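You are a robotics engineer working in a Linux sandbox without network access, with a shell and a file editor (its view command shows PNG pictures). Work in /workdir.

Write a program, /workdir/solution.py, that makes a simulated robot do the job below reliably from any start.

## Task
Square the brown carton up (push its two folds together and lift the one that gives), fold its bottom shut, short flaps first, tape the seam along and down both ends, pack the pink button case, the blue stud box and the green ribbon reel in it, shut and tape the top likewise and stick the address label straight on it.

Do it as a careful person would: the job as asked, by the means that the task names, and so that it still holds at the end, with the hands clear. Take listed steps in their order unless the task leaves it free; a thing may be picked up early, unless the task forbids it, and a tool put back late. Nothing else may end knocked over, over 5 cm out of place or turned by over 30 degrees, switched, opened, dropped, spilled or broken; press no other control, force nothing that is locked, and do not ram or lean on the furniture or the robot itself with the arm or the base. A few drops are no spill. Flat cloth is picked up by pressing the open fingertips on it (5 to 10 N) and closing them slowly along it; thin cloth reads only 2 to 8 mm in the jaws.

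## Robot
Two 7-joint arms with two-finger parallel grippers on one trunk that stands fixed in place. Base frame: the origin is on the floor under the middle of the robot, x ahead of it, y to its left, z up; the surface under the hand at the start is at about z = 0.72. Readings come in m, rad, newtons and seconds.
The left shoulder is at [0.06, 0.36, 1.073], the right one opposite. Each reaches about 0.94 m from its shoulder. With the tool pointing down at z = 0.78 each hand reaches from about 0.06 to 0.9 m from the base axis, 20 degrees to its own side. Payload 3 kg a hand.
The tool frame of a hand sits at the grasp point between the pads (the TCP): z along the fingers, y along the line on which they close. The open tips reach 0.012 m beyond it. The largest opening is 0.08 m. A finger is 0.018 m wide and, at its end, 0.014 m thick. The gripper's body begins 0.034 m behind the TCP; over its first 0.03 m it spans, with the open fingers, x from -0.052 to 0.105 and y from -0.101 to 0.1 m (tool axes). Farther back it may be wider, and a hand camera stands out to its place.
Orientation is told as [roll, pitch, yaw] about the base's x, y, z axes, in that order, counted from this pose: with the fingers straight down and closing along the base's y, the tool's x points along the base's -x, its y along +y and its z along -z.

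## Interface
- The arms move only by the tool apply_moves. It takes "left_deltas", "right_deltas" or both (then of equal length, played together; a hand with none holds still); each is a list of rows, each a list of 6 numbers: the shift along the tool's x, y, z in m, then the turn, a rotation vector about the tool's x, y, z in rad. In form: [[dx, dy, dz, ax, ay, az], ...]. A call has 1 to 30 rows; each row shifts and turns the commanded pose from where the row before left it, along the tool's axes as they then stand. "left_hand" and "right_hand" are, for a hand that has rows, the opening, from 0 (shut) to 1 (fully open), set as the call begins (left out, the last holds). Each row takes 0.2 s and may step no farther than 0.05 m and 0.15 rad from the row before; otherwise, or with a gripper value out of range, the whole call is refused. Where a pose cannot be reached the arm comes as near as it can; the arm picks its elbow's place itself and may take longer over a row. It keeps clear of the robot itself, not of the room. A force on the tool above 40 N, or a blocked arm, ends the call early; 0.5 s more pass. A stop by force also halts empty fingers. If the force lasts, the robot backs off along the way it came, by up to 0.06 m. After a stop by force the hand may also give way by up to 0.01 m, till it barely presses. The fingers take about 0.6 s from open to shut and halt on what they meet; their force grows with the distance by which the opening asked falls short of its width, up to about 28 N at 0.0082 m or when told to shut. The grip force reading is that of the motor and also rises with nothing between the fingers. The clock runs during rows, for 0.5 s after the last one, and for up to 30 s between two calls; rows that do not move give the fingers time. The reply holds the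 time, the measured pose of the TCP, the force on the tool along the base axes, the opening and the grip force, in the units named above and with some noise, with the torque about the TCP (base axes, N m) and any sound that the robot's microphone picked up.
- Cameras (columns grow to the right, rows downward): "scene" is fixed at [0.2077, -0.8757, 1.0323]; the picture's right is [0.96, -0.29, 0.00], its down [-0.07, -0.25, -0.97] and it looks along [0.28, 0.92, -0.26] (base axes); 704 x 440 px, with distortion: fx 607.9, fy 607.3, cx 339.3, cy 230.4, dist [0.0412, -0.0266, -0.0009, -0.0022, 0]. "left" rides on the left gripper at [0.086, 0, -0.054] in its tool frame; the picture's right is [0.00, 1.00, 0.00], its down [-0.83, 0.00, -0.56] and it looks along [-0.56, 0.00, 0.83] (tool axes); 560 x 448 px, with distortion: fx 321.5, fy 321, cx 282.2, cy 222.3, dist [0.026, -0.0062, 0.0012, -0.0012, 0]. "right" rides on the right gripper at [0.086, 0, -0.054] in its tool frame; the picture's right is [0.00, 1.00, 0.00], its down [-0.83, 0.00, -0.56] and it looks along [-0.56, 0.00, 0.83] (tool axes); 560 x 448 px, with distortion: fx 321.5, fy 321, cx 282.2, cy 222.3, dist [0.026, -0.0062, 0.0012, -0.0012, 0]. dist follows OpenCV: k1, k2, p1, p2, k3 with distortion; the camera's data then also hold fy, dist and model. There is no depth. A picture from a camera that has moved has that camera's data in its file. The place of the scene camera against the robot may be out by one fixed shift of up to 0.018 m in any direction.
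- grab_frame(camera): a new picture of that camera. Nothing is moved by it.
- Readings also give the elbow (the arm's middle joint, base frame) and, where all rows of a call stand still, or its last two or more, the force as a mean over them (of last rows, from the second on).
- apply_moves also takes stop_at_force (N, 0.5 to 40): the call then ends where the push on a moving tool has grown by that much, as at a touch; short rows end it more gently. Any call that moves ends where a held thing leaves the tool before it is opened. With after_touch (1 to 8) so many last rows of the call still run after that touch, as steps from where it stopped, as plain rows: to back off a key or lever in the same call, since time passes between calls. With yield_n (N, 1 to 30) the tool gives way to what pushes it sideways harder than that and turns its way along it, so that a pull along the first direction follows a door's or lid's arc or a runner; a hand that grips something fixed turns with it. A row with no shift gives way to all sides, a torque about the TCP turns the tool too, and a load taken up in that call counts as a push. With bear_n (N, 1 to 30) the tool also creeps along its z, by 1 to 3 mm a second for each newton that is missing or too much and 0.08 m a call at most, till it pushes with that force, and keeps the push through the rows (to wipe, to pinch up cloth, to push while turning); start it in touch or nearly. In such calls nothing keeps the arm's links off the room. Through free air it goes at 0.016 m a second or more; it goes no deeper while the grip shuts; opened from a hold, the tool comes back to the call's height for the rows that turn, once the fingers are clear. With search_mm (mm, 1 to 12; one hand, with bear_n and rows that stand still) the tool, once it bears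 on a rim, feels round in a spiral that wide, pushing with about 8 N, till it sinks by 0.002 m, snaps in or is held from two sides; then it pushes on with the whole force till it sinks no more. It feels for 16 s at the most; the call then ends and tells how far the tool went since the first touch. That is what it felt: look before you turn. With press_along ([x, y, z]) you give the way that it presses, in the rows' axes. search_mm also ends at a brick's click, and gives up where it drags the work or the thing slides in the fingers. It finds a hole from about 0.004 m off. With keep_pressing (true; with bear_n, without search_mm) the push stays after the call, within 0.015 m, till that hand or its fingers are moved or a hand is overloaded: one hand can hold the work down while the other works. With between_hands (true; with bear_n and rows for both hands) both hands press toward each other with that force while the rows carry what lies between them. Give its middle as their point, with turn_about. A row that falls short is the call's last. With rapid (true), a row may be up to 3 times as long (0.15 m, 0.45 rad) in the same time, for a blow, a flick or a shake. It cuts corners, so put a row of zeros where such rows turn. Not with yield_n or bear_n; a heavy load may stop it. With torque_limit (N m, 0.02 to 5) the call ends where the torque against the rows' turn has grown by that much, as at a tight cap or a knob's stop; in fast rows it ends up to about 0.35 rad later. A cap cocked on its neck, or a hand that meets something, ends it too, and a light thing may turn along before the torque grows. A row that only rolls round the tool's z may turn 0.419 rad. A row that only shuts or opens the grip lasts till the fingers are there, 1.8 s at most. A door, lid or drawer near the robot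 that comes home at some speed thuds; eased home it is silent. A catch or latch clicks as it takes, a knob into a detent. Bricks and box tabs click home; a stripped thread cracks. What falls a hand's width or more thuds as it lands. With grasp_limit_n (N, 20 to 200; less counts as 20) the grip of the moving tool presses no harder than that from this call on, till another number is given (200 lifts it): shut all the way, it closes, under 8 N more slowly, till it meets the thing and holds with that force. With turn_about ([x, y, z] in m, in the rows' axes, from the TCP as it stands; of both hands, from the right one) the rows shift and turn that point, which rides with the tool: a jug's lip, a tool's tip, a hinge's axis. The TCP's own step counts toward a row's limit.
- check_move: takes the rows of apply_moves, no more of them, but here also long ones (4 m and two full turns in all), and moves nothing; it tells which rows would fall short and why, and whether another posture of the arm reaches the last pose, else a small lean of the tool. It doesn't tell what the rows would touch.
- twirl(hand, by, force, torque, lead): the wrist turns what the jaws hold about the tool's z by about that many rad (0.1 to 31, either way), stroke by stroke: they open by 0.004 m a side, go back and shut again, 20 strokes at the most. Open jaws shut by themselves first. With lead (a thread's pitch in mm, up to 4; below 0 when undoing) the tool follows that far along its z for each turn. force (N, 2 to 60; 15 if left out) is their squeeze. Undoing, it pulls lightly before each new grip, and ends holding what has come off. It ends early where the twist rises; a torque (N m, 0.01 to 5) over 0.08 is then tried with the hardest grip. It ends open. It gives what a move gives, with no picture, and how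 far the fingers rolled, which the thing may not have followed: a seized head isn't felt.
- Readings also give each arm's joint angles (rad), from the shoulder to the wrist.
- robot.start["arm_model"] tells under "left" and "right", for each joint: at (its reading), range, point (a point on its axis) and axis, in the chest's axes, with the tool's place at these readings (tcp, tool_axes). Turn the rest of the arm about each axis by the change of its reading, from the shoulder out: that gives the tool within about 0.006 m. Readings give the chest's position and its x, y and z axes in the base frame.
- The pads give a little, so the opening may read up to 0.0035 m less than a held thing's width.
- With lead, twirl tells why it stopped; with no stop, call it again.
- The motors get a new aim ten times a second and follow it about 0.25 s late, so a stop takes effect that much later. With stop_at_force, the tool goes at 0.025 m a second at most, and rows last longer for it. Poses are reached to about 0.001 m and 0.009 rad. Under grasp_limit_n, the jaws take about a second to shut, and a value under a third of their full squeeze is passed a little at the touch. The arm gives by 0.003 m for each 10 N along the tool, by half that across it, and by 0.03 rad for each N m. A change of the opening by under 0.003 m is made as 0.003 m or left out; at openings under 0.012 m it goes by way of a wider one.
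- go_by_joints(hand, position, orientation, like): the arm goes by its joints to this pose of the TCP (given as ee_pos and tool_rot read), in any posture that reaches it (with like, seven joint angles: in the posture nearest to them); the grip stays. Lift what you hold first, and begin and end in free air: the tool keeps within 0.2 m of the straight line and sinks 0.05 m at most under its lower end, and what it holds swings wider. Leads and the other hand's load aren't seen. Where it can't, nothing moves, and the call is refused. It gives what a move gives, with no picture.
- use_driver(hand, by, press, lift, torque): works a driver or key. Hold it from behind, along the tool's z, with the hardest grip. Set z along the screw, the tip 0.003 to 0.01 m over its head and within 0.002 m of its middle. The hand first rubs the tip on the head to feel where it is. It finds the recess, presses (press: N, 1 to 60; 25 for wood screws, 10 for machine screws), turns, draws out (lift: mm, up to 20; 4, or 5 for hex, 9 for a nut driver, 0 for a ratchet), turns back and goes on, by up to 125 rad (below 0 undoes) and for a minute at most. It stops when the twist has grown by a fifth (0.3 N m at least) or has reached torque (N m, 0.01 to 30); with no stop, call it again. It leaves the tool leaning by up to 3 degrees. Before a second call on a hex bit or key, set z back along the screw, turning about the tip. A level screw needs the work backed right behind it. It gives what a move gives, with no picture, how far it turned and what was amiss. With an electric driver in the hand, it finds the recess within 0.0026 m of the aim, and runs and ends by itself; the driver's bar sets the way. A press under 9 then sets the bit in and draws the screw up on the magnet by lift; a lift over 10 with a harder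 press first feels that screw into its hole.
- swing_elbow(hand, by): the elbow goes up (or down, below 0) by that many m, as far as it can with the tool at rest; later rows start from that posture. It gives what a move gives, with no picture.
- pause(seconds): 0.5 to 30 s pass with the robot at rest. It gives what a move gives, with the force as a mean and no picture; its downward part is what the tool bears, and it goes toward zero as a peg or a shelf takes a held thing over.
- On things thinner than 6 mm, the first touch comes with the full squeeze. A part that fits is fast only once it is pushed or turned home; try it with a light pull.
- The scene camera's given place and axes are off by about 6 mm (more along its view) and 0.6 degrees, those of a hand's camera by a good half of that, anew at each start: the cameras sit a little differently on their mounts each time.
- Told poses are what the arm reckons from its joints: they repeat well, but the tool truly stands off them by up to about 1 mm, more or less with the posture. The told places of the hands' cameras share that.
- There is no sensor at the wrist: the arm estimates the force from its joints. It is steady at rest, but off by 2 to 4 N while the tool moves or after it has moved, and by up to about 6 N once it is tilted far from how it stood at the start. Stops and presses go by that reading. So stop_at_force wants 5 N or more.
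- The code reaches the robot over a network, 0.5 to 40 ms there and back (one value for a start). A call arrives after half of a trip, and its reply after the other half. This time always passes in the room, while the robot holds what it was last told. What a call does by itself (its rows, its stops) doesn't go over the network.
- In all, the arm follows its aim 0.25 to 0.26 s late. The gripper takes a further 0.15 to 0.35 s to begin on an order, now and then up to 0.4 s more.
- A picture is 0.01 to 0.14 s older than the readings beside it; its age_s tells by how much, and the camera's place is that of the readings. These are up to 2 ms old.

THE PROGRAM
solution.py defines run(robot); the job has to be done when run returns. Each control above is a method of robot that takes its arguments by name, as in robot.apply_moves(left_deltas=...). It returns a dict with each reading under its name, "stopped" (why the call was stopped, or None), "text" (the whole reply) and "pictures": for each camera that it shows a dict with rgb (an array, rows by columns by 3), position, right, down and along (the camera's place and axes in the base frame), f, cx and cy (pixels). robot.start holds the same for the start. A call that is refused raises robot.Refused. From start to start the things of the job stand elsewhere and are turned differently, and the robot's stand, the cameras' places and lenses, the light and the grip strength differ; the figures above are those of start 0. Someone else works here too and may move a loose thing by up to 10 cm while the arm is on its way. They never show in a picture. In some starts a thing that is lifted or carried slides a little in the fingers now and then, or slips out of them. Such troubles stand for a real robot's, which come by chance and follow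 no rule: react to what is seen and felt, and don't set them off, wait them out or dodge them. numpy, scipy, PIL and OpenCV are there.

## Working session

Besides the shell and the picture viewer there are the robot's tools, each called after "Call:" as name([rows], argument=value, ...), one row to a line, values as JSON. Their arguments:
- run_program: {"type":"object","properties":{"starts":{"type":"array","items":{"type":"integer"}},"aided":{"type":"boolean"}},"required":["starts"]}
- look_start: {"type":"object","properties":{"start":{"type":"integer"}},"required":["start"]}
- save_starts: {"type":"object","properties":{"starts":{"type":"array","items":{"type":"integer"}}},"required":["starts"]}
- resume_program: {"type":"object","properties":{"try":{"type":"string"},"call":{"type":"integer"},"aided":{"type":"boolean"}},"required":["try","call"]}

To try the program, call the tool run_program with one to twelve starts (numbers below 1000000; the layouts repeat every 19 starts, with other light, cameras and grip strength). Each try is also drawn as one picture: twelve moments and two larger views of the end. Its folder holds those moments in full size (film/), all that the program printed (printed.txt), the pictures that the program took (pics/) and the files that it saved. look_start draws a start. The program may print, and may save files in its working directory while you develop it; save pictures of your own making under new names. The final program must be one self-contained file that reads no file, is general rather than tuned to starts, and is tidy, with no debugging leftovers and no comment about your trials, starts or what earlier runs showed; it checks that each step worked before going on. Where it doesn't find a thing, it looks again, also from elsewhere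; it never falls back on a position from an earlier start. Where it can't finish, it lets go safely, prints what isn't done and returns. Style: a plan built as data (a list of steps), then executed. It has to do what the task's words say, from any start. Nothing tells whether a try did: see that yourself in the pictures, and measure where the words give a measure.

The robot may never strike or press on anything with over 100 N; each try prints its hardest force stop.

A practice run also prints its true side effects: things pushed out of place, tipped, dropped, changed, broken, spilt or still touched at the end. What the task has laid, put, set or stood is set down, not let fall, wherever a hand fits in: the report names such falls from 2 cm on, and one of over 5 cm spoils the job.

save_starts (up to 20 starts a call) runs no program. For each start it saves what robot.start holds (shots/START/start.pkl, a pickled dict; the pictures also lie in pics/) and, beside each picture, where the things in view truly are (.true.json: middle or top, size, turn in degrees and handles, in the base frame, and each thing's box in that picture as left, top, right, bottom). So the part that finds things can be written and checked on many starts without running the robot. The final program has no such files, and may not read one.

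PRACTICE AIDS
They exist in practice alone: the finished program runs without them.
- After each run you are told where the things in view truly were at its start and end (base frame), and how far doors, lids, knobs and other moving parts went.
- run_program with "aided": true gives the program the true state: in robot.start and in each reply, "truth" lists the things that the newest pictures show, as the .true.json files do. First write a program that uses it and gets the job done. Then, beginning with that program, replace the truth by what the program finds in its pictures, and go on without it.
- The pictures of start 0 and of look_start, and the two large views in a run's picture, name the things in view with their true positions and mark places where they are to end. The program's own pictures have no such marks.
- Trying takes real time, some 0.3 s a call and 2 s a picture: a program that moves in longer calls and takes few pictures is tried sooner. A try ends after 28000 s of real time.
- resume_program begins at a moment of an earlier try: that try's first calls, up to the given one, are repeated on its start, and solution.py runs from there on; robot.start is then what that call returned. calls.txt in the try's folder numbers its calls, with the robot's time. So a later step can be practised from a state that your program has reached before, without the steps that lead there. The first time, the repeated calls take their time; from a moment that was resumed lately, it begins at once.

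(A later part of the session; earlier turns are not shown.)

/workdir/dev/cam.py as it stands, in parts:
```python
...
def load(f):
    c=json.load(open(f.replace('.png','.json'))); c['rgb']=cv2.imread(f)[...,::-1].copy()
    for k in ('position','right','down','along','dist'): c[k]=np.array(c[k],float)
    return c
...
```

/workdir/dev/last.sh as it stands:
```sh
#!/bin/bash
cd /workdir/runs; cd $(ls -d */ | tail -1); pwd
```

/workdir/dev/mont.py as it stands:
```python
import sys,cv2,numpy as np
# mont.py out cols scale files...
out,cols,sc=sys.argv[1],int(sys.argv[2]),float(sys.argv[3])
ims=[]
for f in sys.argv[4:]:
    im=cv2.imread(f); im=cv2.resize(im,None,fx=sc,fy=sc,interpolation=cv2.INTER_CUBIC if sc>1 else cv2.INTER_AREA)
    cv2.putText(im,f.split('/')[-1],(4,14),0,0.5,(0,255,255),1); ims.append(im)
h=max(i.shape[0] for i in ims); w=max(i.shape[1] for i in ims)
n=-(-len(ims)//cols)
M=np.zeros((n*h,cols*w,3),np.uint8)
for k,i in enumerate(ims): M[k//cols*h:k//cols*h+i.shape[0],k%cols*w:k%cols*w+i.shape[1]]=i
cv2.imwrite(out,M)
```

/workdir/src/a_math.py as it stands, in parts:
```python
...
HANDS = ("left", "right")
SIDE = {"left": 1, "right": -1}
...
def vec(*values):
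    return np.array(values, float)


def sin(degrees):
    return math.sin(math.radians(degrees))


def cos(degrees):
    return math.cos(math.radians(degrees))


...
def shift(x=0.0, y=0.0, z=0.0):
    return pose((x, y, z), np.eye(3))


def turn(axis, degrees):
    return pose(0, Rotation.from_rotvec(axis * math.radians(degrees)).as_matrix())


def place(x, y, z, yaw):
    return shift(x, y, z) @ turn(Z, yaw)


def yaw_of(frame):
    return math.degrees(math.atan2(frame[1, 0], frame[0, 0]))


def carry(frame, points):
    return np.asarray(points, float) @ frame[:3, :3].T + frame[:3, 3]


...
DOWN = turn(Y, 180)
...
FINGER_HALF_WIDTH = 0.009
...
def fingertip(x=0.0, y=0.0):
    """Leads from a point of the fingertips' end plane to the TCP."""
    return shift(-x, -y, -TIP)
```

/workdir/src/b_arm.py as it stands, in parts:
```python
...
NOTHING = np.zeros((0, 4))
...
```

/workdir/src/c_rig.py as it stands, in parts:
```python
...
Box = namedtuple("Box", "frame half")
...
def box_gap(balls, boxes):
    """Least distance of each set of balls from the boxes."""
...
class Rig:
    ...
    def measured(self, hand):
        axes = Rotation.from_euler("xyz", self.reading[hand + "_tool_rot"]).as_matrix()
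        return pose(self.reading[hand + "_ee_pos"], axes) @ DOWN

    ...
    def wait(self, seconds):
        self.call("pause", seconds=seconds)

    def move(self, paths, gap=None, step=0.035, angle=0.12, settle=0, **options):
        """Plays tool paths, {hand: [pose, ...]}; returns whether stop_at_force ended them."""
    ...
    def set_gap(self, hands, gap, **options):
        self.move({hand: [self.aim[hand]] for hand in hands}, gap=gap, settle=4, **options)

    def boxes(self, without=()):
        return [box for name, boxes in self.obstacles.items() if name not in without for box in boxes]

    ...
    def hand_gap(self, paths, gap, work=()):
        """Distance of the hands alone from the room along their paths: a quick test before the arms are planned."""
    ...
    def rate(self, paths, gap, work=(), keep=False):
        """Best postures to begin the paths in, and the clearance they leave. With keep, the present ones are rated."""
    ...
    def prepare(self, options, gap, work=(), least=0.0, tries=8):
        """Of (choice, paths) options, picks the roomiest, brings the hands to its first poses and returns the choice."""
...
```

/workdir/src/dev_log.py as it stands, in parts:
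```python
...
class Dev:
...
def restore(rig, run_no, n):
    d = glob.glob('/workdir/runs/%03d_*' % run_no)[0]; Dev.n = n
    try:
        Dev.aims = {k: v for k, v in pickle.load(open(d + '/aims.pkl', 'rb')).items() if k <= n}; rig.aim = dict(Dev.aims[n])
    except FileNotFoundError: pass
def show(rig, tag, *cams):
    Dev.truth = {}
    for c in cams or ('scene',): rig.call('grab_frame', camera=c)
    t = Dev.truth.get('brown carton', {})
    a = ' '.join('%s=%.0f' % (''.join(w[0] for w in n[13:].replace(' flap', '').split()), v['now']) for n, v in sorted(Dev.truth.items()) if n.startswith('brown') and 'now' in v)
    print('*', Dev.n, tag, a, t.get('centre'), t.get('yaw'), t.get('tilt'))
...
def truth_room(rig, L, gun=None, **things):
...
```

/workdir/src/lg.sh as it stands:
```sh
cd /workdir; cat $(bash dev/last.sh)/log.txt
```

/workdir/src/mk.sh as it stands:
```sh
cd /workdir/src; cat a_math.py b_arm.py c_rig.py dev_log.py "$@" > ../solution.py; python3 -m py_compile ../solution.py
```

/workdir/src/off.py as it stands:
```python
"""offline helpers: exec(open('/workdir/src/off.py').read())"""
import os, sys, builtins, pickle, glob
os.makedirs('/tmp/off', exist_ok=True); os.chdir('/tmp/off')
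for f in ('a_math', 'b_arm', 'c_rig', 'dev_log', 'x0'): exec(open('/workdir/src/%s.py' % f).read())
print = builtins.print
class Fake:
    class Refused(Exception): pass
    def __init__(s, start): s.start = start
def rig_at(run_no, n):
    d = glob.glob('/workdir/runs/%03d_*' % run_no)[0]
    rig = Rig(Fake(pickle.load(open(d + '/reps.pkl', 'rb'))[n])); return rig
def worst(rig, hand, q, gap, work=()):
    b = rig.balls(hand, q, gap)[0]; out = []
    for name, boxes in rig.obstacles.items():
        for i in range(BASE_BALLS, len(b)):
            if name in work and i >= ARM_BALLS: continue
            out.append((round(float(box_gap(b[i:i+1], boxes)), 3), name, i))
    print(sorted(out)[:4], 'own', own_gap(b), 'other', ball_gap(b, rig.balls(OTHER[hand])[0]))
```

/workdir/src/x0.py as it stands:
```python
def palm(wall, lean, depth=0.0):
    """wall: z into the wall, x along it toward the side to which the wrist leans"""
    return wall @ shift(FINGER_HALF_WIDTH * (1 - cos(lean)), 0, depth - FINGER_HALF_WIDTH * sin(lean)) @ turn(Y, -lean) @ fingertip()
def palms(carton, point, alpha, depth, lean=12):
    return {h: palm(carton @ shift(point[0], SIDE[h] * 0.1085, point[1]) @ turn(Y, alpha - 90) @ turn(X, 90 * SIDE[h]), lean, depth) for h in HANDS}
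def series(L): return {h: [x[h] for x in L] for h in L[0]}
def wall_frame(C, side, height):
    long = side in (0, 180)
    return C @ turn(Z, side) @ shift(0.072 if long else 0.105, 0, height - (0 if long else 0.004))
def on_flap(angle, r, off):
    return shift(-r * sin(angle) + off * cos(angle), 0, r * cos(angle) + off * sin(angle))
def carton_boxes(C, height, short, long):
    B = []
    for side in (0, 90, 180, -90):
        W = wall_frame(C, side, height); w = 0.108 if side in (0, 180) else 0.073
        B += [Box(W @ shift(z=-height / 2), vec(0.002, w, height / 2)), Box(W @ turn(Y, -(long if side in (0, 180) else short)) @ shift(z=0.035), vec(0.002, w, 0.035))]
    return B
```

View /tmp/m.png

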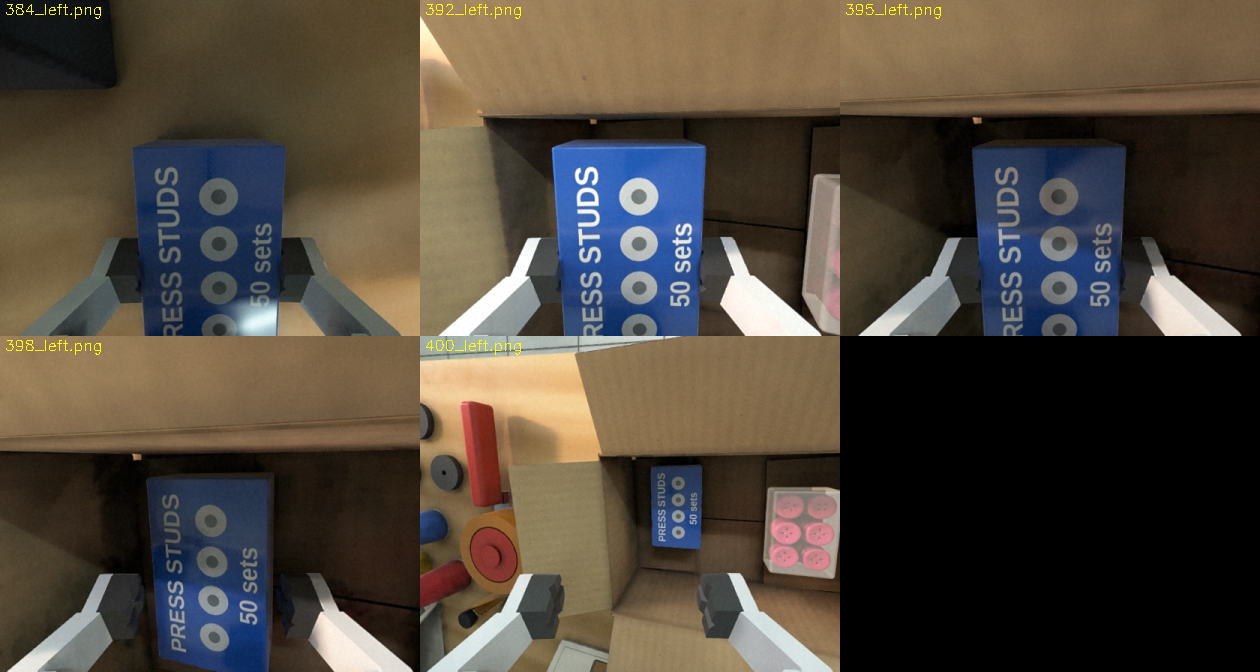

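```bash
cd /workdir/src; cat > /tmp/t.py <<'EOF'
exec(open('/workdir/src/off.py').read())
rig=rig_at(59,312)
G = truth_room(rig, (0.743, -0.11), (0.467, -0.401, 3), feeder=(0.578, 0.195, -110), pink=(0.301, 0.167, 93), blue=(0.436, 0.146, -21))
for cy in (-0.107,-0.17):
  C = place(0.430, cy, 0.72, 0); rig.obstacles['carton'] = carton_boxes(C, 0.099, -62, -60)
  ys=np.arange(0.29,-0.46,-0.03)
  print('     ',' '.join('%4.0f'%(y*100) for y in ys))
  for x in np.arange(0.62,0.27,-0.03):
    row=[]
    for y in ys:
        best=-1
        for a in range(0,360,30):
          for pitch in (0,25):
            P=place(x,y,0.728,a)@turn(Y,pitch)@DOWN@fingertip()
            best=max(best,rig.hand_gap({'left':[shift(z=.15)@P,P]},0.072))
        free=box_gap(np.array([[x,y,0.76,0.03]]),rig.boxes(('table',)))
        row.append('%4.0f'%(best*1000) if best>0 and free>0 else '   .')
    print('%.2f '%x,' '.join(row))
EOF
python3 /tmp/t.py
```

```text
        29   26   23   20   17   14   11    8    5    2   -1   -4   -7  -10  -13  -16  -19  -22  -25  -28  -31  -34  -37  -40  -43
0.62    24    .    .    .    .    .    .    .    .    .    .    .    .    .    .    .    .    .    1    4    6    5    8    .    .
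0.59    21    .    .    .    .    .    .    .    .    .    .    .    .    .    .    .    .    .    9    9    2   11    4    .    .
0.56     .    .    .    .    .    .    .    .    .    .    .    .    .    .    .    .    .    .    .    4    5    .    .    .    .
0.53     .    .    .    .    .    .    .    .    .    .    .    .    .    .    .    .    .    .    .    .    .    .    .    .    .
0.50    24    .    .    .    .    .    .    .    .    .    .    .    .    .    .    .    .    .    .    .    .    .    .    .    .
0.47    24   19    6    .    .    .    .    .    .    .    .    .    .    .    .    .    .    .    .    .    .    .    .    .    .
0.44    36   30   14    .    .    .    .    .    .    .    .    .    .    .    .    .    .    .    .    .    .    .    .    .    .
0.41    47   30   20    .    .    .    .    .    .    .    .    .    .    .    .    .    .    .    .    .    .    0    .    .    .
0.38    49   44   19   16    .    .    .    .    .    .    .    .    .    .    .    .    .    .    .    .    .    2    5    .    .
0.35    53   45   20    .    .    .    .    .    .    .    .    .    .    .    .    .    .    .    .    .    .   12    8    .    .
0.32    53   45    .    .    .    .    .    2    .    .    .    .    .    .    .    .    .    .    .    .   12   20   28    .    .
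0.29    51   39    .    .    .    .    .   13    1    .    .    .    .    .    .    .    .    .    .   12   29   31   30    .    .
        29   26   23   20   17   14   11    8    5    2   -1   -4   -7  -10  -13  -16  -19  -22  -25  -28  -31  -34  -37  -40  -43
0.62    24    .    .    .    .    .    .    .    5    5    1    .    .    .    .    .    .    .    .    .    3    .    5    .    .
0.59    21    .    .    .    .    .    .   16   16    .    9    .    .    .    .    .    .    .    .    .    .    .    .    .    .
0.56     .    .    .    .    .    .    .   13    1    8    .    .    .    .    .    .    .    .    .    .    .    .    .    .    .
0.53     .    .    .    .    .    .    5    9    3    2    .    .    .    .    .    .    .    .    .    .    .    .    .    .    .
0.50    24    .    .    .    .    .    .    2    .    .    .    .    .    .    .    .    .    .    .    .    .    .    .    .    .
0.47    24   19    6    .    .    .    .    .    .    .    .    .    .    .    .    .    .    .    .    .    .    .    .    .    .
0.44    36   30   14    .    .    .    .   23    .    .    .    .    .    .    .    .    .    .    .    .    .    .    .    .    .
0.41    47   30   20    .    .    .    .   16    .    .    .    .    .    .    .    .    .    .    .    .    .    .    .    .    .
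0.38    49   44   19   16    .    .    .   27    2    .    .    .    .    .    .    .    .    .    .    .    .    .    .    .    .
0.35    53   45   20    .    .    .    .   29    9    .    .    .    .    .    .    .    .    .    .    .    .    .    .    .    .
0.32    53   45    .    .    .    .    .   33   20    5    .    .    .    .    .    .    .    .    .    .    .    .    3    .    .
0.29    51   39    .    .    .    .    .   33   34   24    2    .    .    .    .    .    .    .    .    .    .    9    9    .    .
```

```bash
cd /workdir/src; cat > x7.py <<'EOF'
@guarded
def run(rig):
    restore(rig, 60, 336); Dev.loud = True
    G = truth_room(rig, (0.743, -0.11), (0.467, -0.401, 3), feeder=(0.578, 0.195, -110), reel=(0.577, -0.101, 0))
    C = place(0.431, -0.112, 0.72, 3.8); hand = 'left'
    rig.obstacles['carton'] = carton_boxes(C, 0.099, -62, -60)
    P = lambda x, z: C @ shift(x, 0, z) @ turn(Y, 15) @ DOWN @ fingertip()
    path = [P(-0.04, 0.2), P(-0.04, 0.08), P(-0.06 - 0.06, 0.08), P(-0.1, 0.08), P(-0.1, 0.22)]
    rig.prepare([(0, {hand: path})], 0.08, ('carton',), least=-0.03); rig.move({hand: path}, gap=0.08, step=0.01); show(rig, 'dragged', 'left', 'scene')
    t = Dev.truth['brown carton']; C = place(*t['centre'][:2], 0.72, t['yaw'] + 90) @ shift(-0.0717, -0.0035)
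    rig.obstacles['carton'] = carton_boxes(C, 0.099, -62, -60)
    O, half = rig.obstacles['reel'][0]; opts = []
    for a in range(0, 360, 20):
        for pitch in (25, 12, 0):
            grip = shift(z=half[2] - 0.022) @ turn(Y, pitch) @ DOWN @ fingertip(); Oa = O @ turn(Z, a)
            opts.append(((Oa, grip, pitch), {hand: [shift(z=0.17) @ Oa @ grip, Oa @ grip]}))
    O, grip, pitch = rig.prepare(opts, 0.08, ('reel',), least=-0.005); print(yaw_of(O), pitch)
    rig.move({hand: [shift(z=0.03) @ O @ grip]}, gap=0.08); rig.move({hand: [O @ grip]}, step=0.01, settle=1); rig.set_gap([hand], 0.0); show(rig, 'gripped', hand)
    rig.move({hand: [shift(z=0.2) @ O @ grip]}); del rig.obstacles['reel']
    rig.load[hand] = np.c_[carry(np.linalg.inv(grip), [(0, 0, 0)]), [.032]]
    opts = []
    for a in (0, 180):
        T = lambda z, a=a: C @ shift(0, 0.003, 0.0075 + half[2] + z) @ turn(Z, a) @ shift(-0.03) @ turn(Y, 25 - pitch) @ grip
        opts.append((T, {hand: [T(0.17), T(0.0)]}))
    T = rig.prepare(opts, 0.056, ('carton',), least=-0.05)
    rig.move({hand: [T(0.07)]}, step=0.02, settle=1); show(rig, 'over', hand, 'scene')
    print('stopped', rig.move({hand: [T(0.0)]}, step=0.004, stop_at_force=6), (rig.measured(hand) - T(0))[:3, 3]); show(rig, 'down', hand, 'scene')
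    print(Dev.truth.get('green ribbon reel'))
    rig.set_gap([hand], 0.062); rig.load[hand] = NOTHING; show(rig, 'let go', hand); print(Dev.truth.get('green ribbon reel'))
    rig.move({hand: [T(0.2)]}, step=0.02); show(rig, 'up', hand, 'scene')
EOF
bash mk.sh x0.py x7.py
```

```text
(no output)
```

Call:
resume_program(try="060_start8", call=336, aided=true)

```text
start 8: the program ran to its end; ended at 694 s after 26 calls; force stops 0; side effects: none; picture: runs/061_start8/film.png
truly, at the start (base frame, m): brown carton middle [0.363, -0.041, 0.722], turned -88.0 degrees; pink button case middle [0.306, 0.15, 0.735], turned 86.0 degrees; brown carton inside top [0.321, -0.042, 0.793], turned -88.0 degrees; blue stud box middle [0.434, 0.137, 0.736], turned -11.0 degrees; green ribbon reel middle [0.577, -0.101, 0.734], turned -7.0 degrees; address label middle [0.553, 0.198, 0.795], turned -106.0 degrees; label feeder middle [0.578, 0.191, 0.757], turned -106.0 degrees; brown carton back top flap middle [0.452, -0.177, 0.731], turned to 0.0 degrees (shut 90.0, open 0.0); leaflet middle [0.743, -0.11, 0.853], turned -90.0 degrees; brown carton back wall middle [0.368, -0.181, 0.731], turned to 178.0 degrees (shut 90.0, open 0.0); brown carton front top flap middle [0.447, -0.038, 0.722], turned to 0.0 degrees (shut 90.0, open 0.0); brown carton left top flap middle [0.441, -0.003, 0.728], turned to 0.0 degrees (shut 90.0, open 0.0); red tape gun middle [0.467, -0.401, 0.749], turned 3.0 degrees; brown carton left wall middle [0.362, -0.006, 0.728], turned to 2.0 degrees (shut 90.0, open 0.0); brown carton back bottom flap middle [0.285, -0.184, 0.731], turned to 0.0 degrees (shut 90.0, open 0.0); brown carton front bottom flap middle [0.279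, -0.044, 0.722], turned to 0.0 degrees (shut 90.0, open 0.0)
truly, at the end (base frame, m): brown carton middle [0.445, -0.109, 0.77], turned -86.0 degrees; pink button case middle [0.372, -0.055, 0.742], turned -175.0 degrees; brown carton inside top [0.374, -0.114, 0.728], turned -86.0 degrees; blue stud box middle [0.36, -0.171, 0.743], turned -175.0 degrees; green ribbon reel middle [0.402, -0.111, 0.738], turned -143.0 degrees; address label middle [0.553, 0.206, 0.795], turned -110.0 degrees; brown carton front top flap middle [0.476, -0.107, 0.837], turned to -59.0 degrees (shut 90.0, open 0.0); brown carton back top flap middle [0.272, -0.127, 0.836], turned to -59.5 degrees (shut 90.0, open 0.0); brown carton left top flap middle [0.363, 0.021, 0.831], turned to -61.9 degrees (shut 90.0, open 0.0); brown carton right top flap middle [0.385, -0.255, 0.831], turned to -61.7 degrees (shut 90.0, open 0.0); brown carton back wall middle [0.302, -0.125, 0.77], turned to 92.8 degrees (shut 90.0, open 0.0); brown carton left wall middle [0.366, -0.01, 0.77], turned to 87.2 degrees (shut 90.0, open 0.0); brown carton right wall middle [0.381, -0.223, 0.77], turned to 87.2 degrees (shut 90.0, open 0.0); brown carton front bottom flap middle [0.409, -0.111, 0.722], turned to 89.9 degrees (shut 90.0, open 0.0); brown carton left bottom flap middle [0.37, -0.046, 0.725], turned to 89.7 degrees (shut 90.0, open 0.0); brown carton back bottom flap middle [0.338, -0.122, 0.722], turned to 90.0 degrees (shut 90.0, open 0.0)
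truly, parts that move: brown carton back top flap turns from 90 (shut) to 0 (open) degrees: 0 at the start, -59.6 to 0 on the way, -59.5 at the end; brown carton back wall turns from 90 (shut) to 0 (open) degrees: 178 at the start, 92.8 to 178 on the way, 92.8 at the end; brown carton front top flap turns from 90 (shut) to 0 (open) degrees: 0 at the start, -59 to 0 on the way, -59 at the end; brown carton left top flap turns from 90 (shut) to 0 (open) degrees: 0 at the start, -62 to 0 on the way, -61.9 at the end; brown carton left wall turns from 90 (shut) to 0 (open) degrees: 2 at the start, 2 to 87.2 on the way, 87.2 at the end; brown carton back bottom flap turns from 90 (shut) to 0 (open) degrees: 0 at the start, 0 to 90.1 on the way, 90 at the end; brown carton front bottom flap turns from 90 (shut) to 0 (open) degrees: 0 at the start, 0 to 90.1 on the way, 89.9 at the end; brown carton left bottom flap turns from 90 (shut) to 0 (open) degrees: 89.8 at the start, 89.7 to 89.8 on the way, 89.7 at the end
```

```bash
bash /workdir/src/lg.sh; cd /workdir; python3 dev/mont.py /tmp/m.png 3 0.75 $(ls $(bash dev/last.sh)/pics/*left.png)
```

```text
  rate 0.051 {'l': '-0.18 0.82 1.24 1.94 -0.60 1.12 1.38'}
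  travel 337 left True off 0.05 t=661
  [339] l p=0.334 -0.117 0.951 e=-0.3 0.9 -0.2 F=2.2 -1.1 -1.1 g=0.0796
* 341 dragged bb=90 bt=-60 bw=93 ft=-59 lb=90 lt=-62 lw=87 rb=90 rt=-62 rw=87 [0.445, -0.108, 0.77] -86.0 90
  rate -0.011 {'l': '0.04 0.85 0.88 1.57 -0.72 1.08 -2.37'}
  rate -0.014 {'l': '0.02 0.87 0.92 1.57 -0.76 1.09 -1.66'}
  rate 0.004 {'l': '0.62 1.05 0.22 0.82 -0.16 1.72 0.09'}
  travel 344 left True off 0.00 t=675
-40.00000000000002 25
  [345] l p=0.581 -0.104 0.768 e=0.0 0.1 1.0 F=2.3 -2.0 -2.0 g=0.0796
  [346] l p=0.581 -0.104 0.737 e=-0.2 0.2 -0.4 F=1.3 -1.9 -0.7 g=0.0796
  [347] l p=0.581 -0.104 0.737 e=-0.2 0.3 -0.2 F=2.5 -3.4 -0.2 g=0.055
* 348 gripped bb=90 fb=90 ft=-59 lb=90 lt=-62 lw=87 rb=90 rt=-62 rw=87 [0.445, -0.108, 0.77] -86.0 90
  [349] l p=0.581 -0.104 0.937 e=-0.2 0.1 -0.1 F=2.2 -3.0 -2.5 g=0.055
  rate -0.022 {'l': '0.70 0.36 0.24 2.00 0.32 1.05 0.80'}
  rate -0.022 {'l': '0.87 0.27 0.13 2.20 -0.79 0.60 -1.43'}
  travel 351 left True off 0.01 t=685
  [352] l p=0.398 -0.112 0.814 e=-0.4 -0.5 -0.3 F=0.8 -3.0 0.9 g=0.055
* 354 over bb=90 bt=-60 bw=93 fb=90 ft=-59 lb=90 lt=-62 lw=87 rb=90 rw=87 [0.445, -0.108, 0.77] -86.0 90
  TEXT 355 ["stopped in row 12 (left hand): the force on the tool changed by as much as was asked; the commanded pose now lies on the row's line, as far along as t"]
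  [355] l p=0.399 -0.112 0.774 e=0.0 0.0 0.0 F=2.2 -2.2 0.4 g=0.055
stopped True [0.0006 0.0003 0.0297]
* 357 down bb=90 bt=-60 bw=93 fb=90 ft=-59 lb=90 lt=-62 lw=87 rb=90 rw=87 [0.445, -0.109, 0.77] -86.0 90
{'name': 'green ribbon reel', 'centre': [0.402, -0.111, 0.771], 'size': [0.056, 0.056, 0.028], 'yaw': -143.0, 'tilt': 0, 'foot_top_z': [0.757, 0.785]}
  [358] l p=0.398 -0.112 0.774 e=-1.0 -0.4 -0.1 F=2.5 -2.9 0.0 g=0.062
* 359 let go bb=90 bt=-60 bw=93 fb=90 ft=-59 lb=90 lt=-62 lw=87 rb=90 rw=87 [0.445, -0.109, 0.77] -86.0 90
{'name': 'green ribbon reel', 'centre': [0.402, -0.111, 0.738], 'size': [0.056, 0.056, 0.028], 'yaw': -143.0, 'tilt': 0, 'foot_top_z': [0.723, 0.752]}
  [360] l p=0.398 -0.113 0.945 e=-0.3 -0.8 0.3 F=0.5 -3.8 0.2 g=0.062
* 362 up bb=90 bt=-60 bw=93 fb=90 ft=-59 lb=90 lt=-62 lw=87 rt=-62 rw=87 [0.445, -0.109, 0.77] -86.0 90
```

View /tmp/m.png

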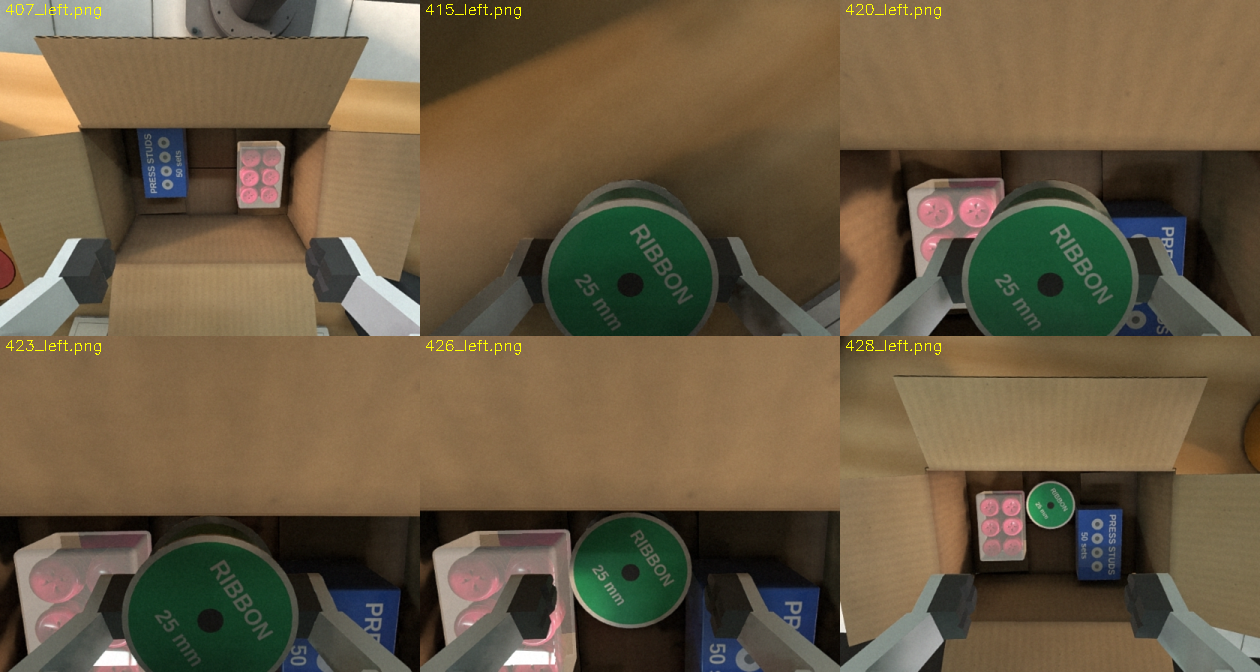

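```bash
cd /workdir/src; cat >> x0.py <<'EOF'
def flap_poses(W, stations, lean, camera, face):
    """face 1: pushes on the outer face, -1: on the inner"""
    axes = turn(Y, lean) @ turn(Z, camera) @ DOWN; out = []
    for a, r, off in stations:
        corner = -FINGER_HALF_WIDTH * np.clip(8 * face * vec(cos(a), 0, sin(a)) @ axes[:3, 0], -1, 1)
        out.append(W @ on_flap(a, r, face * (off + 0.00175)) @ axes @ fingertip(corner))
    return out
def bend(rig, C, height, sides, stations, back, face, leans, hold):
    opts = []
    for lean in leans:
      for pair in (sides, sides[::-1]) if sides[0] != 90 else (sides,):
        for cams in ((0, 0), (0, 180), (180, 0), (180, 180)):
            paths = {h: flap_poses(wall_frame(C, s, height), stations + back, lean, c, face) for h, s, c in zip(HANDS, pair, cams)}
            opts.append(((paths, lean, pair, cams), paths))
    for o in opts: print('   ', o[0][1:], '%.3f %.3f' % (rig.hand_gap(o[1], 0.048, ('carton',)), rig.rate(o[1], 0.048, ('carton',))[0]))
    paths, *rest = rig.prepare(opts, 0.048, ('carton',)); print(rest)
    rig.move({h: paths[h][:2] for h in HANDS}, gap=0.048, step=0.02); show(rig, 'in', 'left', 'scene')
    rig.move({h: paths[h][2:len(stations)] for h in HANDS}, step=0.01); rig.wait(hold); show(rig, 'bent', 'left', 'right', 'scene')
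    rig.move({h: paths[h][len(stations):] for h in HANDS}, step=0.015); rig.wait(2); show(rig, 'free', 'left', 'right', 'scene')
def tuck(rig, C, height, last):
    def S(h, u, w): return wall_frame(C, 90 * SIDE[h], height) @ shift(-u, 0, w) @ turn(Z, -90 * SIDE[h]) @ DOWN @ fingertip(0, -0.055 * SIDE[h])
    P = [(-0.03, 0.12), (-0.025, 0.05)] + [(r * sin(a), r * cos(a)) for a, r in ((0, .05), (20, .048), (40, .045), (60, .04), (75, .037))] + [(0.035, 0), (0.033, -0.018), last]
    B = [(0.035, -0.015), (0.04, 0), (0.04, 0.04), (0.02, 0.12)]
    paths = {h: [S(h, *p) for p in P + B] for h in HANDS}
    rig.prepare([(0, paths)], 0.08, ('carton',))
    rig.move({h: paths[h][:2] for h in HANDS}, gap=0.08, step=0.02); show(rig, 'in', 'left')
    rig.move({h: paths[h][2:len(P)] for h in HANDS}, step=0.007); rig.wait(8); show(rig, 'tucked', 'left', 'right', 'scene')
    rig.move({h: paths[h][len(P):] for h in HANDS}, step=0.015); rig.wait(2); show(rig, 'free', 'left', 'right', 'scene')
EOF
cat > x8.py <<'EOF'
@guarded
def run(rig):
    restore(rig, 61, 362)
    G = truth_room(rig, (0.743, -0.11), (0.467, -0.401, 3), feeder=(0.578, 0.195, -110))
    C = place(0.3735, -0.1165, 0.72, 3.8); hand = 'left'
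    rig.obstacles['carton'] = carton_boxes(C, 0.099, -62, -60)
    P = lambda x, z: C @ shift(x, 0, z) @ DOWN @ fingertip()
    path = [P(0.03, 0.22), P(0.03, 0.09), P(0.059 + 0.06, 0.09), P(0.1, 0.09), P(0.1, 0.22)]
    rig.prepare([(0, {hand: path})], 0.08, ('carton',), least=-0.03); rig.move({hand: path}, gap=0.08, step=0.01); show(rig, 'dragged', 'left', 'scene')
    t = Dev.truth['brown carton']; C = place(*t['centre'][:2], 0.72, t['yaw'] + 90) @ shift(-0.0717, -0.0035)
    rig.obstacles['carton'] = carton_boxes(C, 0.099, -62, -60)
    bend(rig, C, 0.099, (90, -90), [(-45, 0.15, 0.04), (-62, 0.11, 0.025), (-62, 0.05, 0.015)] + [(a, 0.05, 0) for a in range(-60, 46, 15)], [(20, 0.05, 0), (0, 0.06, 0.015), (0, 0.13, 0.02)], 1, (50,), 3)
    rig.obstacles['carton'] = carton_boxes(C, 0.099, 0, -60)
    tuck(rig, C, 0.099, (0.03, -0.026))
    rig.obstacles['carton'] = carton_boxes(C, 0.099, 90, -60)
    bend(rig, C, 0.099, (180, 0), [(-45, 0.15, 0.04), (-60, 0.11, 0.025), (-60, 0.05, 0.015)] + [(a, 0.05 - max(a, 0) / 18000, 0) for a in range(-60, 91, 15)] + [(90, 0.045, -0.003)], [(70, 0.045, 0), (50, 0.045, 0), (30, 0.05, 0), (20, 0.1, 0.01)], 1, (45,), 9)
EOF
bash mk.sh x0.py x8.py
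```

```text
(no output)
```

Call:
resume_program(try="061_start8", call=362, aided=true)

```text
start 8: the program ran to its end; ended at 763 s after 40 calls; force stops 0; side effects: none; picture: runs/062_start8/film.png
truly, at the start (base frame, m): brown carton middle [0.363, -0.041, 0.722], turned -88.0 degrees; pink button case middle [0.306, 0.15, 0.735], turned 86.0 degrees; brown carton inside top [0.321, -0.042, 0.793], turned -88.0 degrees; blue stud box middle [0.434, 0.137, 0.736], turned -11.0 degrees; green ribbon reel middle [0.577, -0.101, 0.734], turned -7.0 degrees; address label middle [0.553, 0.198, 0.795], turned -106.0 degrees; label feeder middle [0.578, 0.191, 0.757], turned -106.0 degrees; brown carton back top flap middle [0.452, -0.177, 0.731], turned to 0.0 degrees (shut 90.0, open 0.0); leaflet middle [0.743, -0.11, 0.853], turned -90.0 degrees; brown carton back wall middle [0.368, -0.181, 0.731], turned to 178.0 degrees (shut 90.0, open 0.0); brown carton front top flap middle [0.447, -0.038, 0.722], turned to 0.0 degrees (shut 90.0, open 0.0); brown carton left top flap middle [0.441, -0.003, 0.728], turned to 0.0 degrees (shut 90.0, open 0.0); red tape gun middle [0.467, -0.401, 0.749], turned 3.0 degrees; brown carton left wall middle [0.362, -0.006, 0.728], turned to 2.0 degrees (shut 90.0, open 0.0); brown carton back bottom flap middle [0.285, -0.184, 0.731], turned to 0.0 degrees (shut 90.0, open 0.0); brown carton front bottom flap middle [0.279, -0.044, 0.722], turned to 0.0 degrees (shut 90.0, open 0.0)
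truly, at the end (base frame, m): brown carton middle [0.502, -0.108, 0.77], turned -89.0 degrees; pink button case middle [0.434, -0.052, 0.742], turned -179.0 degrees; blue stud box middle [0.414, -0.167, 0.743], turned -178.0 degrees; green ribbon reel middle [0.459, -0.109, 0.737], turned -146.0 degrees; address label middle [0.553, 0.206, 0.795], turned -110.0 degrees; brown carton right top flap middle [0.431, -0.185, 0.818], turned to 83.7 degrees (shut 90.0, open 0.0); brown carton left top flap middle [0.431, -0.042, 0.817], turned to 85.3 degrees (shut 90.0, open 0.0); brown carton right wall middle [0.433, -0.22, 0.77], turned to 87.2 degrees (shut 90.0, open 0.0); brown carton left wall middle [0.428, -0.006, 0.77], turned to 87.2 degrees (shut 90.0, open 0.0); brown carton back top flap middle [0.328, -0.119, 0.836], turned to -59.3 degrees (shut 90.0, open 0.0); brown carton front top flap middle [0.533, -0.108, 0.837], turned to -58.8 degrees (shut 90.0, open 0.0); brown carton right bottom flap middle [0.431, -0.185, 0.725], turned to 89.7 degrees (shut 90.0, open 0.0); brown carton left bottom flap middle [0.431, -0.042, 0.725], turned to 89.7 degrees (shut 90.0, open 0.0); brown carton back wall middle [0.359, -0.118, 0.77], turned to 92.8 degrees (shut 90.0, open 0.0); red tape gun middle [0.468, -0.401, 0.749], turned 3.0 degrees; brown carton back bottom flap middle [0.395, -0.117, 0.722], turned to 90.0 degrees (shut 90.0, open 0.0)
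truly, parts that move: brown carton back top flap turns from 90 (shut) to 0 (open) degrees: 0 at the start, -59.5 to 0 on the way, -59.3 at the end; brown carton back wall turns from 90 (shut) to 0 (open) degrees: 178 at the start, 92.8 to 178 on the way, 92.8 at the end; brown carton front top flap turns from 90 (shut) to 0 (open) degrees: 0 at the start, -59 to 0 on the way, -58.8 at the end; brown carton left top flap turns from 90 (shut) to 0 (open) degrees: 0 at the start, -62 to 142.2 on the way, 85.3 at the end; brown carton left wall turns from 90 (shut) to 0 (open) degrees: 2 at the start, 2 to 87.2 on the way, 87.2 at the end; brown carton back bottom flap turns from 90 (shut) to 0 (open) degrees: 0 at the start, 0 to 90.1 on the way, 90 at the end; brown carton front bottom flap turns from 90 (shut) to 0 (open) degrees: 0 at the start, 0 to 90.1 on the way, 90 at the end; brown carton right top flap turns from 90 (shut) to 0 (open) degrees: -61.7 at the start, -61.7 to 139.7 on the way, 83.7 at the end
```

```bash
bash /workdir/src/lg.sh
```

```text
* 369 dragged bt=-60 bw=93 fb=90 ft=-59 lb=90 lt=-62 lw=87 rb=90 rt=-62 rw=87 [0.5, -0.105, 0.77] -86.0 90
    (50, (90, -90), (0, 0)) 0.041 0.040
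    (50, (90, -90), (0, 180)) -0.009 -0.009
    (50, (90, -90), (180, 0)) 0.041 0.041
    (50, (90, -90), (180, 180)) -0.009 -0.009
[50, (90, -90), (0, 0)]
* 376 in lb=90 lt=-62 lw=87 rb=90 rt=-62 rw=87 [0.5, -0.105, 0.77] -86.0 90
* 381 bent bb=90 bt=-59 bw=93 ft=-59 lb=90 lt=45 lw=87 rb=90 rt=46 rw=87 [0.503, -0.109, 0.77] -89.0 90
* 386 free bt=-59 bw=93 ft=-59 lb=90 lt=6 lw=87 rb=90 rt=6 rw=87 [0.503, -0.109, 0.77] -89.0 90
* 392 in bt=-59 bw=93 ft=-59 lb=90 lt=6 lw=87 rb=90 rt=6 rw=87 [0.503, -0.109, 0.77] -89.0 90
* 397 tucked bb=90 bt=-59 bw=93 fb=90 ft=-59 lb=90 lt=142 lw=87 rb=90 rt=140 rw=87 [0.503, -0.108, 0.77] -89.0 90
* 402 free bb=90 bt=-59 bw=93 ft=-59 lb=90 lt=85 lw=87 rb=90 rt=84 rw=87 [0.502, -0.108, 0.77] -89.0 90
    (45, (180, 0), (0, 0)) 0.029 -1.000
    (45, (180, 0), (0, 180)) -0.030 -1.000
    (45, (180, 0), (180, 0)) 0.029 -1.000
    (45, (180, 0), (180, 180)) -0.030 -1.000
    (45, (0, 180), (0, 0)) 0.029 -1.000
    (45, (0, 180), (0, 180)) 0.029 -1.000
    (45, (0, 180), (180, 0)) -0.030 -1.000
    (45, (0, 180), (180, 180)) -0.030 -1.000
TROUBLE 402 there is no room for the hands
```

```bash
cd /workdir/src; cat > x8.py <<'EOF'
@guarded
def run(rig):
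    restore(rig, 62, 402)
    G = truth_room(rig, (0.743, -0.11), (0.467, -0.401, 3), feeder=(0.578, 0.195, -110))
    C = place(0.4305, -0.113, 0.72, 1.2)
    rig.obstacles['carton'] = carton_boxes(C, 0.099, 90, -60)
    bend(rig, C, 0.099, (180, 0), [(-36, 0.125, 0.0), (-62, 0.075, 0.022), (-62, 0.055, 0.014)] + [(a, 0.05 - max(a, 0) / 18000, 0) for a in range(-60, 91, 15)] + [(90, 0.045, -0.003)], [(70, 0.045, 0), (50, 0.045, 0), (30, 0.05, 0), (20, 0.1, 0.01)], 1, (40,), 9)
EOF
bash mk.sh x0.py x8.py
```

```text
(no output)
```

Call:
resume_program(try="062_start8", call=402, aided=true)

```text
start 8: the program ran to its end; ended at 804 s after 21 calls; force stops 0; side effects: none; picture: runs/063_start8/film.png
truly, at the start (base frame, m): brown carton middle [0.363, -0.041, 0.722], turned -88.0 degrees; pink button case middle [0.306, 0.15, 0.735], turned 86.0 degrees; brown carton inside top [0.321, -0.042, 0.793], turned -88.0 degrees; blue stud box middle [0.434, 0.137, 0.736], turned -11.0 degrees; green ribbon reel middle [0.577, -0.101, 0.734], turned -7.0 degrees; address label middle [0.553, 0.198, 0.795], turned -106.0 degrees; label feeder middle [0.578, 0.191, 0.757], turned -106.0 degrees; brown carton back top flap middle [0.452, -0.177, 0.731], turned to 0.0 degrees (shut 90.0, open 0.0); leaflet middle [0.743, -0.11, 0.853], turned -90.0 degrees; brown carton back wall middle [0.368, -0.181, 0.731], turned to 178.0 degrees (shut 90.0, open 0.0); brown carton front top flap middle [0.447, -0.038, 0.722], turned to 0.0 degrees (shut 90.0, open 0.0); brown carton left top flap middle [0.441, -0.003, 0.728], turned to 0.0 degrees (shut 90.0, open 0.0); red tape gun middle [0.467, -0.401, 0.749], turned 3.0 degrees; brown carton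 left wall middle [0.362, -0.006, 0.728], turned to 2.0 degrees (shut 90.0, open 0.0); brown carton back bottom flap middle [0.285, -0.184, 0.731], turned to 0.0 degrees (shut 90.0, open 0.0); brown carton front bottom flap middle [0.279, -0.044, 0.722], turned to 0.0 degrees (shut 90.0, open 0.0)
truly, at the end (base frame, m): brown carton middle [0.508, -0.109, 0.77], turned -89.0 degrees; pink button case middle [0.437, -0.051, 0.742], turned 180.0 degrees; brown carton inside top [0.436, -0.111, 0.728], turned -89.0 degrees; blue stud box middle [0.421, -0.165, 0.743], turned -179.0 degrees; green ribbon reel middle [0.464, -0.11, 0.737], turned -146.0 degrees; address label middle [0.553, 0.206, 0.795], turned -110.0 degrees; brown carton front top flap middle [0.481, -0.11, 0.842], turned to 48.0 degrees (shut 90.0, open 0.0); brown carton back top flap middle [0.39, -0.114, 0.842], turned to 47.7 degrees (shut 90.0, open 0.0); brown carton right top flap middle [0.437, -0.183, 0.816], turned to 87.2 degrees (shut 90.0, open 0.0); brown carton left top flap middle [0.434, -0.041, 0.816], turned to 87.2 degrees (shut 90.0, open 0.0); brown carton back wall middle [0.364, -0.114, 0.77], turned to 90.8 degrees (shut 90.0, open 0.0); brown carton right wall middle [0.438, -0.219, 0.77], turned to 89.2 degrees (shut 90.0, open 0.0); brown carton left wall middle [0.433, -0.005, 0.77], turned to 89.2 degrees (shut 90.0, open 0.0); brown carton front bottom flap middle [0.472, -0.11, 0.722], turned to 90.0 degrees (shut 90.0, open 0.0); brown carton back bottom flap middle [0.4, -0.114, 0.722], turned to 90.0 degrees (shut 90.0, open 0.0); brown carton left bottom flap middle [0.434, -0.041, 0.725], turned to 89.7 degrees (shut 90.0, open 0.0)
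truly, parts that move: brown carton back top flap turns from 90 (shut) to 0 (open) degrees: 0 at the start, -59.5 to 90.2 on the way, 47.7 at the end; brown carton back wall turns from 90 (shut) to 0 (open) degrees: 178 at the start, 90.8 to 178 on the way, 90.8 at the end; brown carton front top flap turns from 90 (shut) to 0 (open) degrees: 0 at the start, -59 to 90.2 on the way, 48 at the end; brown carton left top flap turns from 90 (shut) to 0 (open) degrees: 0 at the start, -61.9 to 142.2 on the way, 87.2 at the end; brown carton left wall turns from 90 (shut) to 0 (open) degrees: 2 at the start, 2 to 89.2 on the way, 89.2 at the end; brown carton back bottom flap turns from 90 (shut) to 0 (open) degrees: 0 at the start, 0 to 90 on the way, 90 at the end; brown carton front bottom flap turns from 90 (shut) to 0 (open) degrees: 0 at the start, 0 to 90 on the way, 90 at the end; brown carton right top flap turns from 90 (shut) to 0 (open) degrees: -61.7 at the start, -61.7 to 139.7 on the way, 87.2 at the end
```

```bash
bash /workdir/src/lg.sh
```

```text
    (40, (180, 0), (0, 0)) 0.049 -0.028
    (40, (180, 0), (0, 180)) -0.011 -0.011
    (40, (180, 0), (180, 0)) 0.049 0.014
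    (40, (180, 0), (180, 180)) -0.011 -0.011
    (40, (0, 180), (0, 0)) 0.049 -1.000
    (40, (0, 180), (0, 180)) 0.049 -1.000
    (40, (0, 180), (180, 0)) -0.011 -1.000
    (40, (0, 180), (180, 180)) -0.011 -1.000
[40, (180, 0), (180, 0)]
* 413 in bb=90 bt=-59 bw=93 fb=90 ft=-59 lb=90 lt=85 lw=87 rt=84 rw=87 [0.502, -0.108, 0.77] -89.0 90
* 418 bent bb=90 bt=90 bw=91 fb=90 ft=90 lb=90 lt=90 lw=89 rb=90 rt=90 rw=89 [0.508, -0.109, 0.77] -89.0 90
* 423 free bb=90 bt=48 bw=91 fb=90 ft=48 lb=90 lt=87 lw=89 rt=87 rw=89 [0.508, -0.109, 0.77] -89.0 90
```

```bash
cd /workdir/src; cat >> x0.py <<'EOF'
GUN_GRIP = shift(-0.182, 0.033) @ DOWN
_B = np.array([(0, 0, z, .015) for z in (-.015, .015)] + [(-.04, .02, 0, .034), (-.106, .06, 0, .058)] + [(x, .033, 0, .019) for x in np.arange(-.18, -.29, -.026)])
def gun_load(grip): return np.c_[carry(np.linalg.inv(grip), _B[:, :3]), _B[:, 3]]
def gun_at(T, s, z, beta, grip=GUN_GRIP): return T @ shift(0, s, z) @ turn(Z, 90) @ turn(Y, beta) @ turn(X, 90) @ grip
def holder(T, s, z, az, lean, cam):
    """az: direction in which the wrist leans"""
    return T @ shift(0, s, z) @ turn(Z, az) @ turn(Y, lean) @ turn(Z, cam) @ DOWN @ fingertip(-0.009 if cam == 0 else 0.009)
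EOF
cat > /tmp/t.py <<'EOF'
exec(open('/workdir/src/off.py').read())
rig=rig_at(63,423)
G = truth_room(rig, (0.743, -0.11), None, feeder=(0.578, 0.195, -110))
for yaw in (0,-15,-30):
  C = place(0.436, -0.1115, 0.72, yaw); rig.obstacles['carton'] = [Box(C@shift(z=.05),vec(.074,.109,.05))]; T=C@shift(z=0.1008)
  for gname,grip in (('a',GUN_GRIP),('b',GUN_GRIP@turn(Z,180))):
    rig.load['right']=gun_load(grip)
    R=[gun_at(T,*p,grip) for p in ((.16,0.04,97),(.15,-.05,97),(.1175,-.05,97),(.1175,0,97),(.1085,.009,92),(.085,.009,85))]
    R2=R+[gun_at(T,*p,grip) for p in ((0,.009,45),(-.1085,.009,35),(-.1175,-.05,35),(-.1175,-.05,55))]
    rig.reading['left_joint angles']=[1.2,0,0,2,0,1,0]
    print(yaw,gname,'alone',rig.rate({'right':R2},0.022,('carton',)))
    res=[]
    for s in (0.0,-0.03,-.06):
      for az in (115,135,155,205,225):
        for lean,cam in ((35,0),(48,0),(25,180)):
            H=holder(T,s,0,az,lean,cam)
            r,g=rig.rate({'left':[H],'right':R},0.08,('carton',))
            res.append((round(r,3),s,az,lean,cam))
    print(sorted(res)[::-1][:5])
EOF
time python3 /tmp/t.py
```

```text
0 a alone (np.float64(0.01446575869377343), {'right': array([0.0658, 1.3974, 1.2277, 0.9938, 0.2195, 2.1327, 1.4743])})
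[(np.float64(0.022), -0.06, 135, 35, 0), (np.float64(0.021), -0.03, 205, 48, 0), (np.float64(0.019), 0.0, 205, 48, 0), (np.float64(-0.0), 0.0, 205, 35, 0), (np.float64(-0.004), -0.03, 135, 35, 0)]
0 b alone (np.float64(0.01660055781962156), {'right': array([ 0.0616,  1.4086,  1.2458,  0.9946,  0.2049,  2.1304, -1.6581])})
[(np.float64(0.022), -0.03, 205, 48, 0), (np.float64(0.022), -0.06, 135, 35, 0), (np.float64(0.019), 0.0, 205, 48, 0), (np.float64(0.003), 0.0, 205, 35, 0), (np.float64(-0.002), -0.06, 155, 48, 0)]
-15 a alone (np.float64(0.01750193614116334), {'right': array([0.0045, 1.2599, 1.0209, 1.0477, 0.438 , 1.9802, 1.3848])})
[(np.float64(0.018), 0.0, 225, 48, 0), (np.float64(0.018), 0.0, 225, 35, 0), (np.float64(0.018), 0.0, 205, 48, 0), (np.float64(0.018), -0.03, 225, 48, 0), (np.float64(0.018), -0.03, 205, 48, 0)]
-15 b alone (np.float64(0.017501939278221648), {'right': array([-0.0033,  1.2715,  1.0424,  1.0493,  0.4202,  1.9751, -1.7476])})
[(np.float64(0.018), 0.0, 225, 48, 0), (np.float64(0.018), 0.0, 225, 35, 0), (np.float64(0.018), 0.0, 205, 48, 0), (np.float64(0.018), -0.03, 225, 48, 0), (np.float64(0.018), -0.03, 205, 48, 0)]
-30 a alone (np.float64(-0.002683659295535039), {'right': array([-0.1282,  1.1745,  0.9722,  1.188 ,  0.5502,  1.7814,  1.34  ])})
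[(np.float64(-0.003), 0.0, 225, 48, 0), (np.float64(-0.003), 0.0, 225, 35, 0), (np.float64(-0.003), 0.0, 225, 25, 180), (np.float64(-0.003), 0.0, 205, 48, 0), (np.float64(-0.003), 0.0, 205, 35, 0)]
-30 b alone (np.float64(-0.0026836509859716404), {'right': array([-0.1778,  1.2481,  1.0932,  1.1972,  0.4414,  1.7448, -1.7476])})
[(np.float64(-0.003), 0.0, 225, 48, 0), (np.float64(-0.003), 0.0, 225, 35, 0), (np.float64(-0.003), 0.0, 225, 25, 180), (np.float64(-0.003), 0.0, 205, 48, 0), (np.float64(-0.003), 0.0, 205, 35, 0)]
real	0m47.294s
user	0m46.915s
sys	0m0.472s
```

```bash
cd /workdir/src; cat > /tmp/t.py <<'EOF'
exec(open('/workdir/src/off.py').read())
rig=rig_at(63,423)
G = truth_room(rig, (0.743, -0.11), None)
for cx,cy,yaw in ((0.436,-0.1115,0),(0.436,-0.1115,-12),(0.48,-0.3,0),(0.52,-0.2,0)):
  del rig.obstacles['leaflet']; truth_room(rig,(cx+0.32,cy),None)
  C = place(cx, cy, 0.72, yaw); rig.obstacles['carton'] = [Box(C@shift(z=.05),vec(.074,.109,.05))]; T=C@shift(z=0.1008)
  for gname,grip in (('a',GUN_GRIP),):
    rig.load['right']=gun_load(grip)
    R=[gun_at(T,*p,grip) for p in ((.16,0.04,97),(.15,-.05,97),(.1175,-.05,97),(.1175,0,97),(.1085,.009,92),(.09,.009,92))]
    res=[]
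    for s in (0.0,-0.04,-.075):
      for az in (120,135,225):
        for lean,cam in ((25,0),(38,0),(48,0),(30,180)):
            H=holder(T,s,0,az,lean,cam)
            Lp=[shift(z=0.07)@H]+[H]*(len(R)-1)+[shift(-0.06,0,0.06)@H]
            r,g=rig.rate({'left':Lp,'right':R},0.08,('carton',))
            res.append((round(float(r),3),s,az,lean,cam))
    print(cx,cy,yaw,sorted(res)[::-1][:7])
EOF
time python3 /tmp/t.py
```

```text
0.436 -0.1115 0 [(0.03, -0.075, 135, 48, 0), (0.021, -0.04, 135, 30, 180), (0.021, -0.075, 135, 30, 180), (0.021, -0.075, 120, 48, 0), (0.02, -0.075, 120, 38, 0), (0.01, -0.04, 135, 38, 0), (0.005, -0.04, 120, 38, 0)]
0.436 -0.1115 -12 [(0.034, -0.075, 135, 38, 0), (0.034, -0.075, 135, 30, 180), (0.03, -0.075, 135, 48, 0), (0.027, -0.075, 120, 30, 180), (0.023, 0.0, 225, 48, 0), (0.021, -0.04, 135, 30, 180), (0.021, -0.075, 120, 48, 0)]
0.48 -0.3 0 [(0.011, -0.075, 135, 48, 0), (-0.002, -0.075, 135, 38, 0), (-0.004, -0.04, 135, 30, 180), (-0.011, -0.075, 135, 30, 180), (-0.011, -0.075, 135, 25, 0), (-0.012, 0.0, 135, 30, 180), (-0.012, -0.04, 120, 30, 180)]
0.52 -0.2 0 [(-1.0, 0.0, 225, 48, 0), (-1.0, 0.0, 225, 38, 0), (-1.0, 0.0, 225, 30, 180), (-1.0, 0.0, 225, 25, 0), (-1.0, 0.0, 135, 48, 0), (-1.0, 0.0, 135, 38, 0), (-1.0, 0.0, 135, 30, 180)]
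real	0m21.735s
user	0m21.504s
sys	0m0.372s
```

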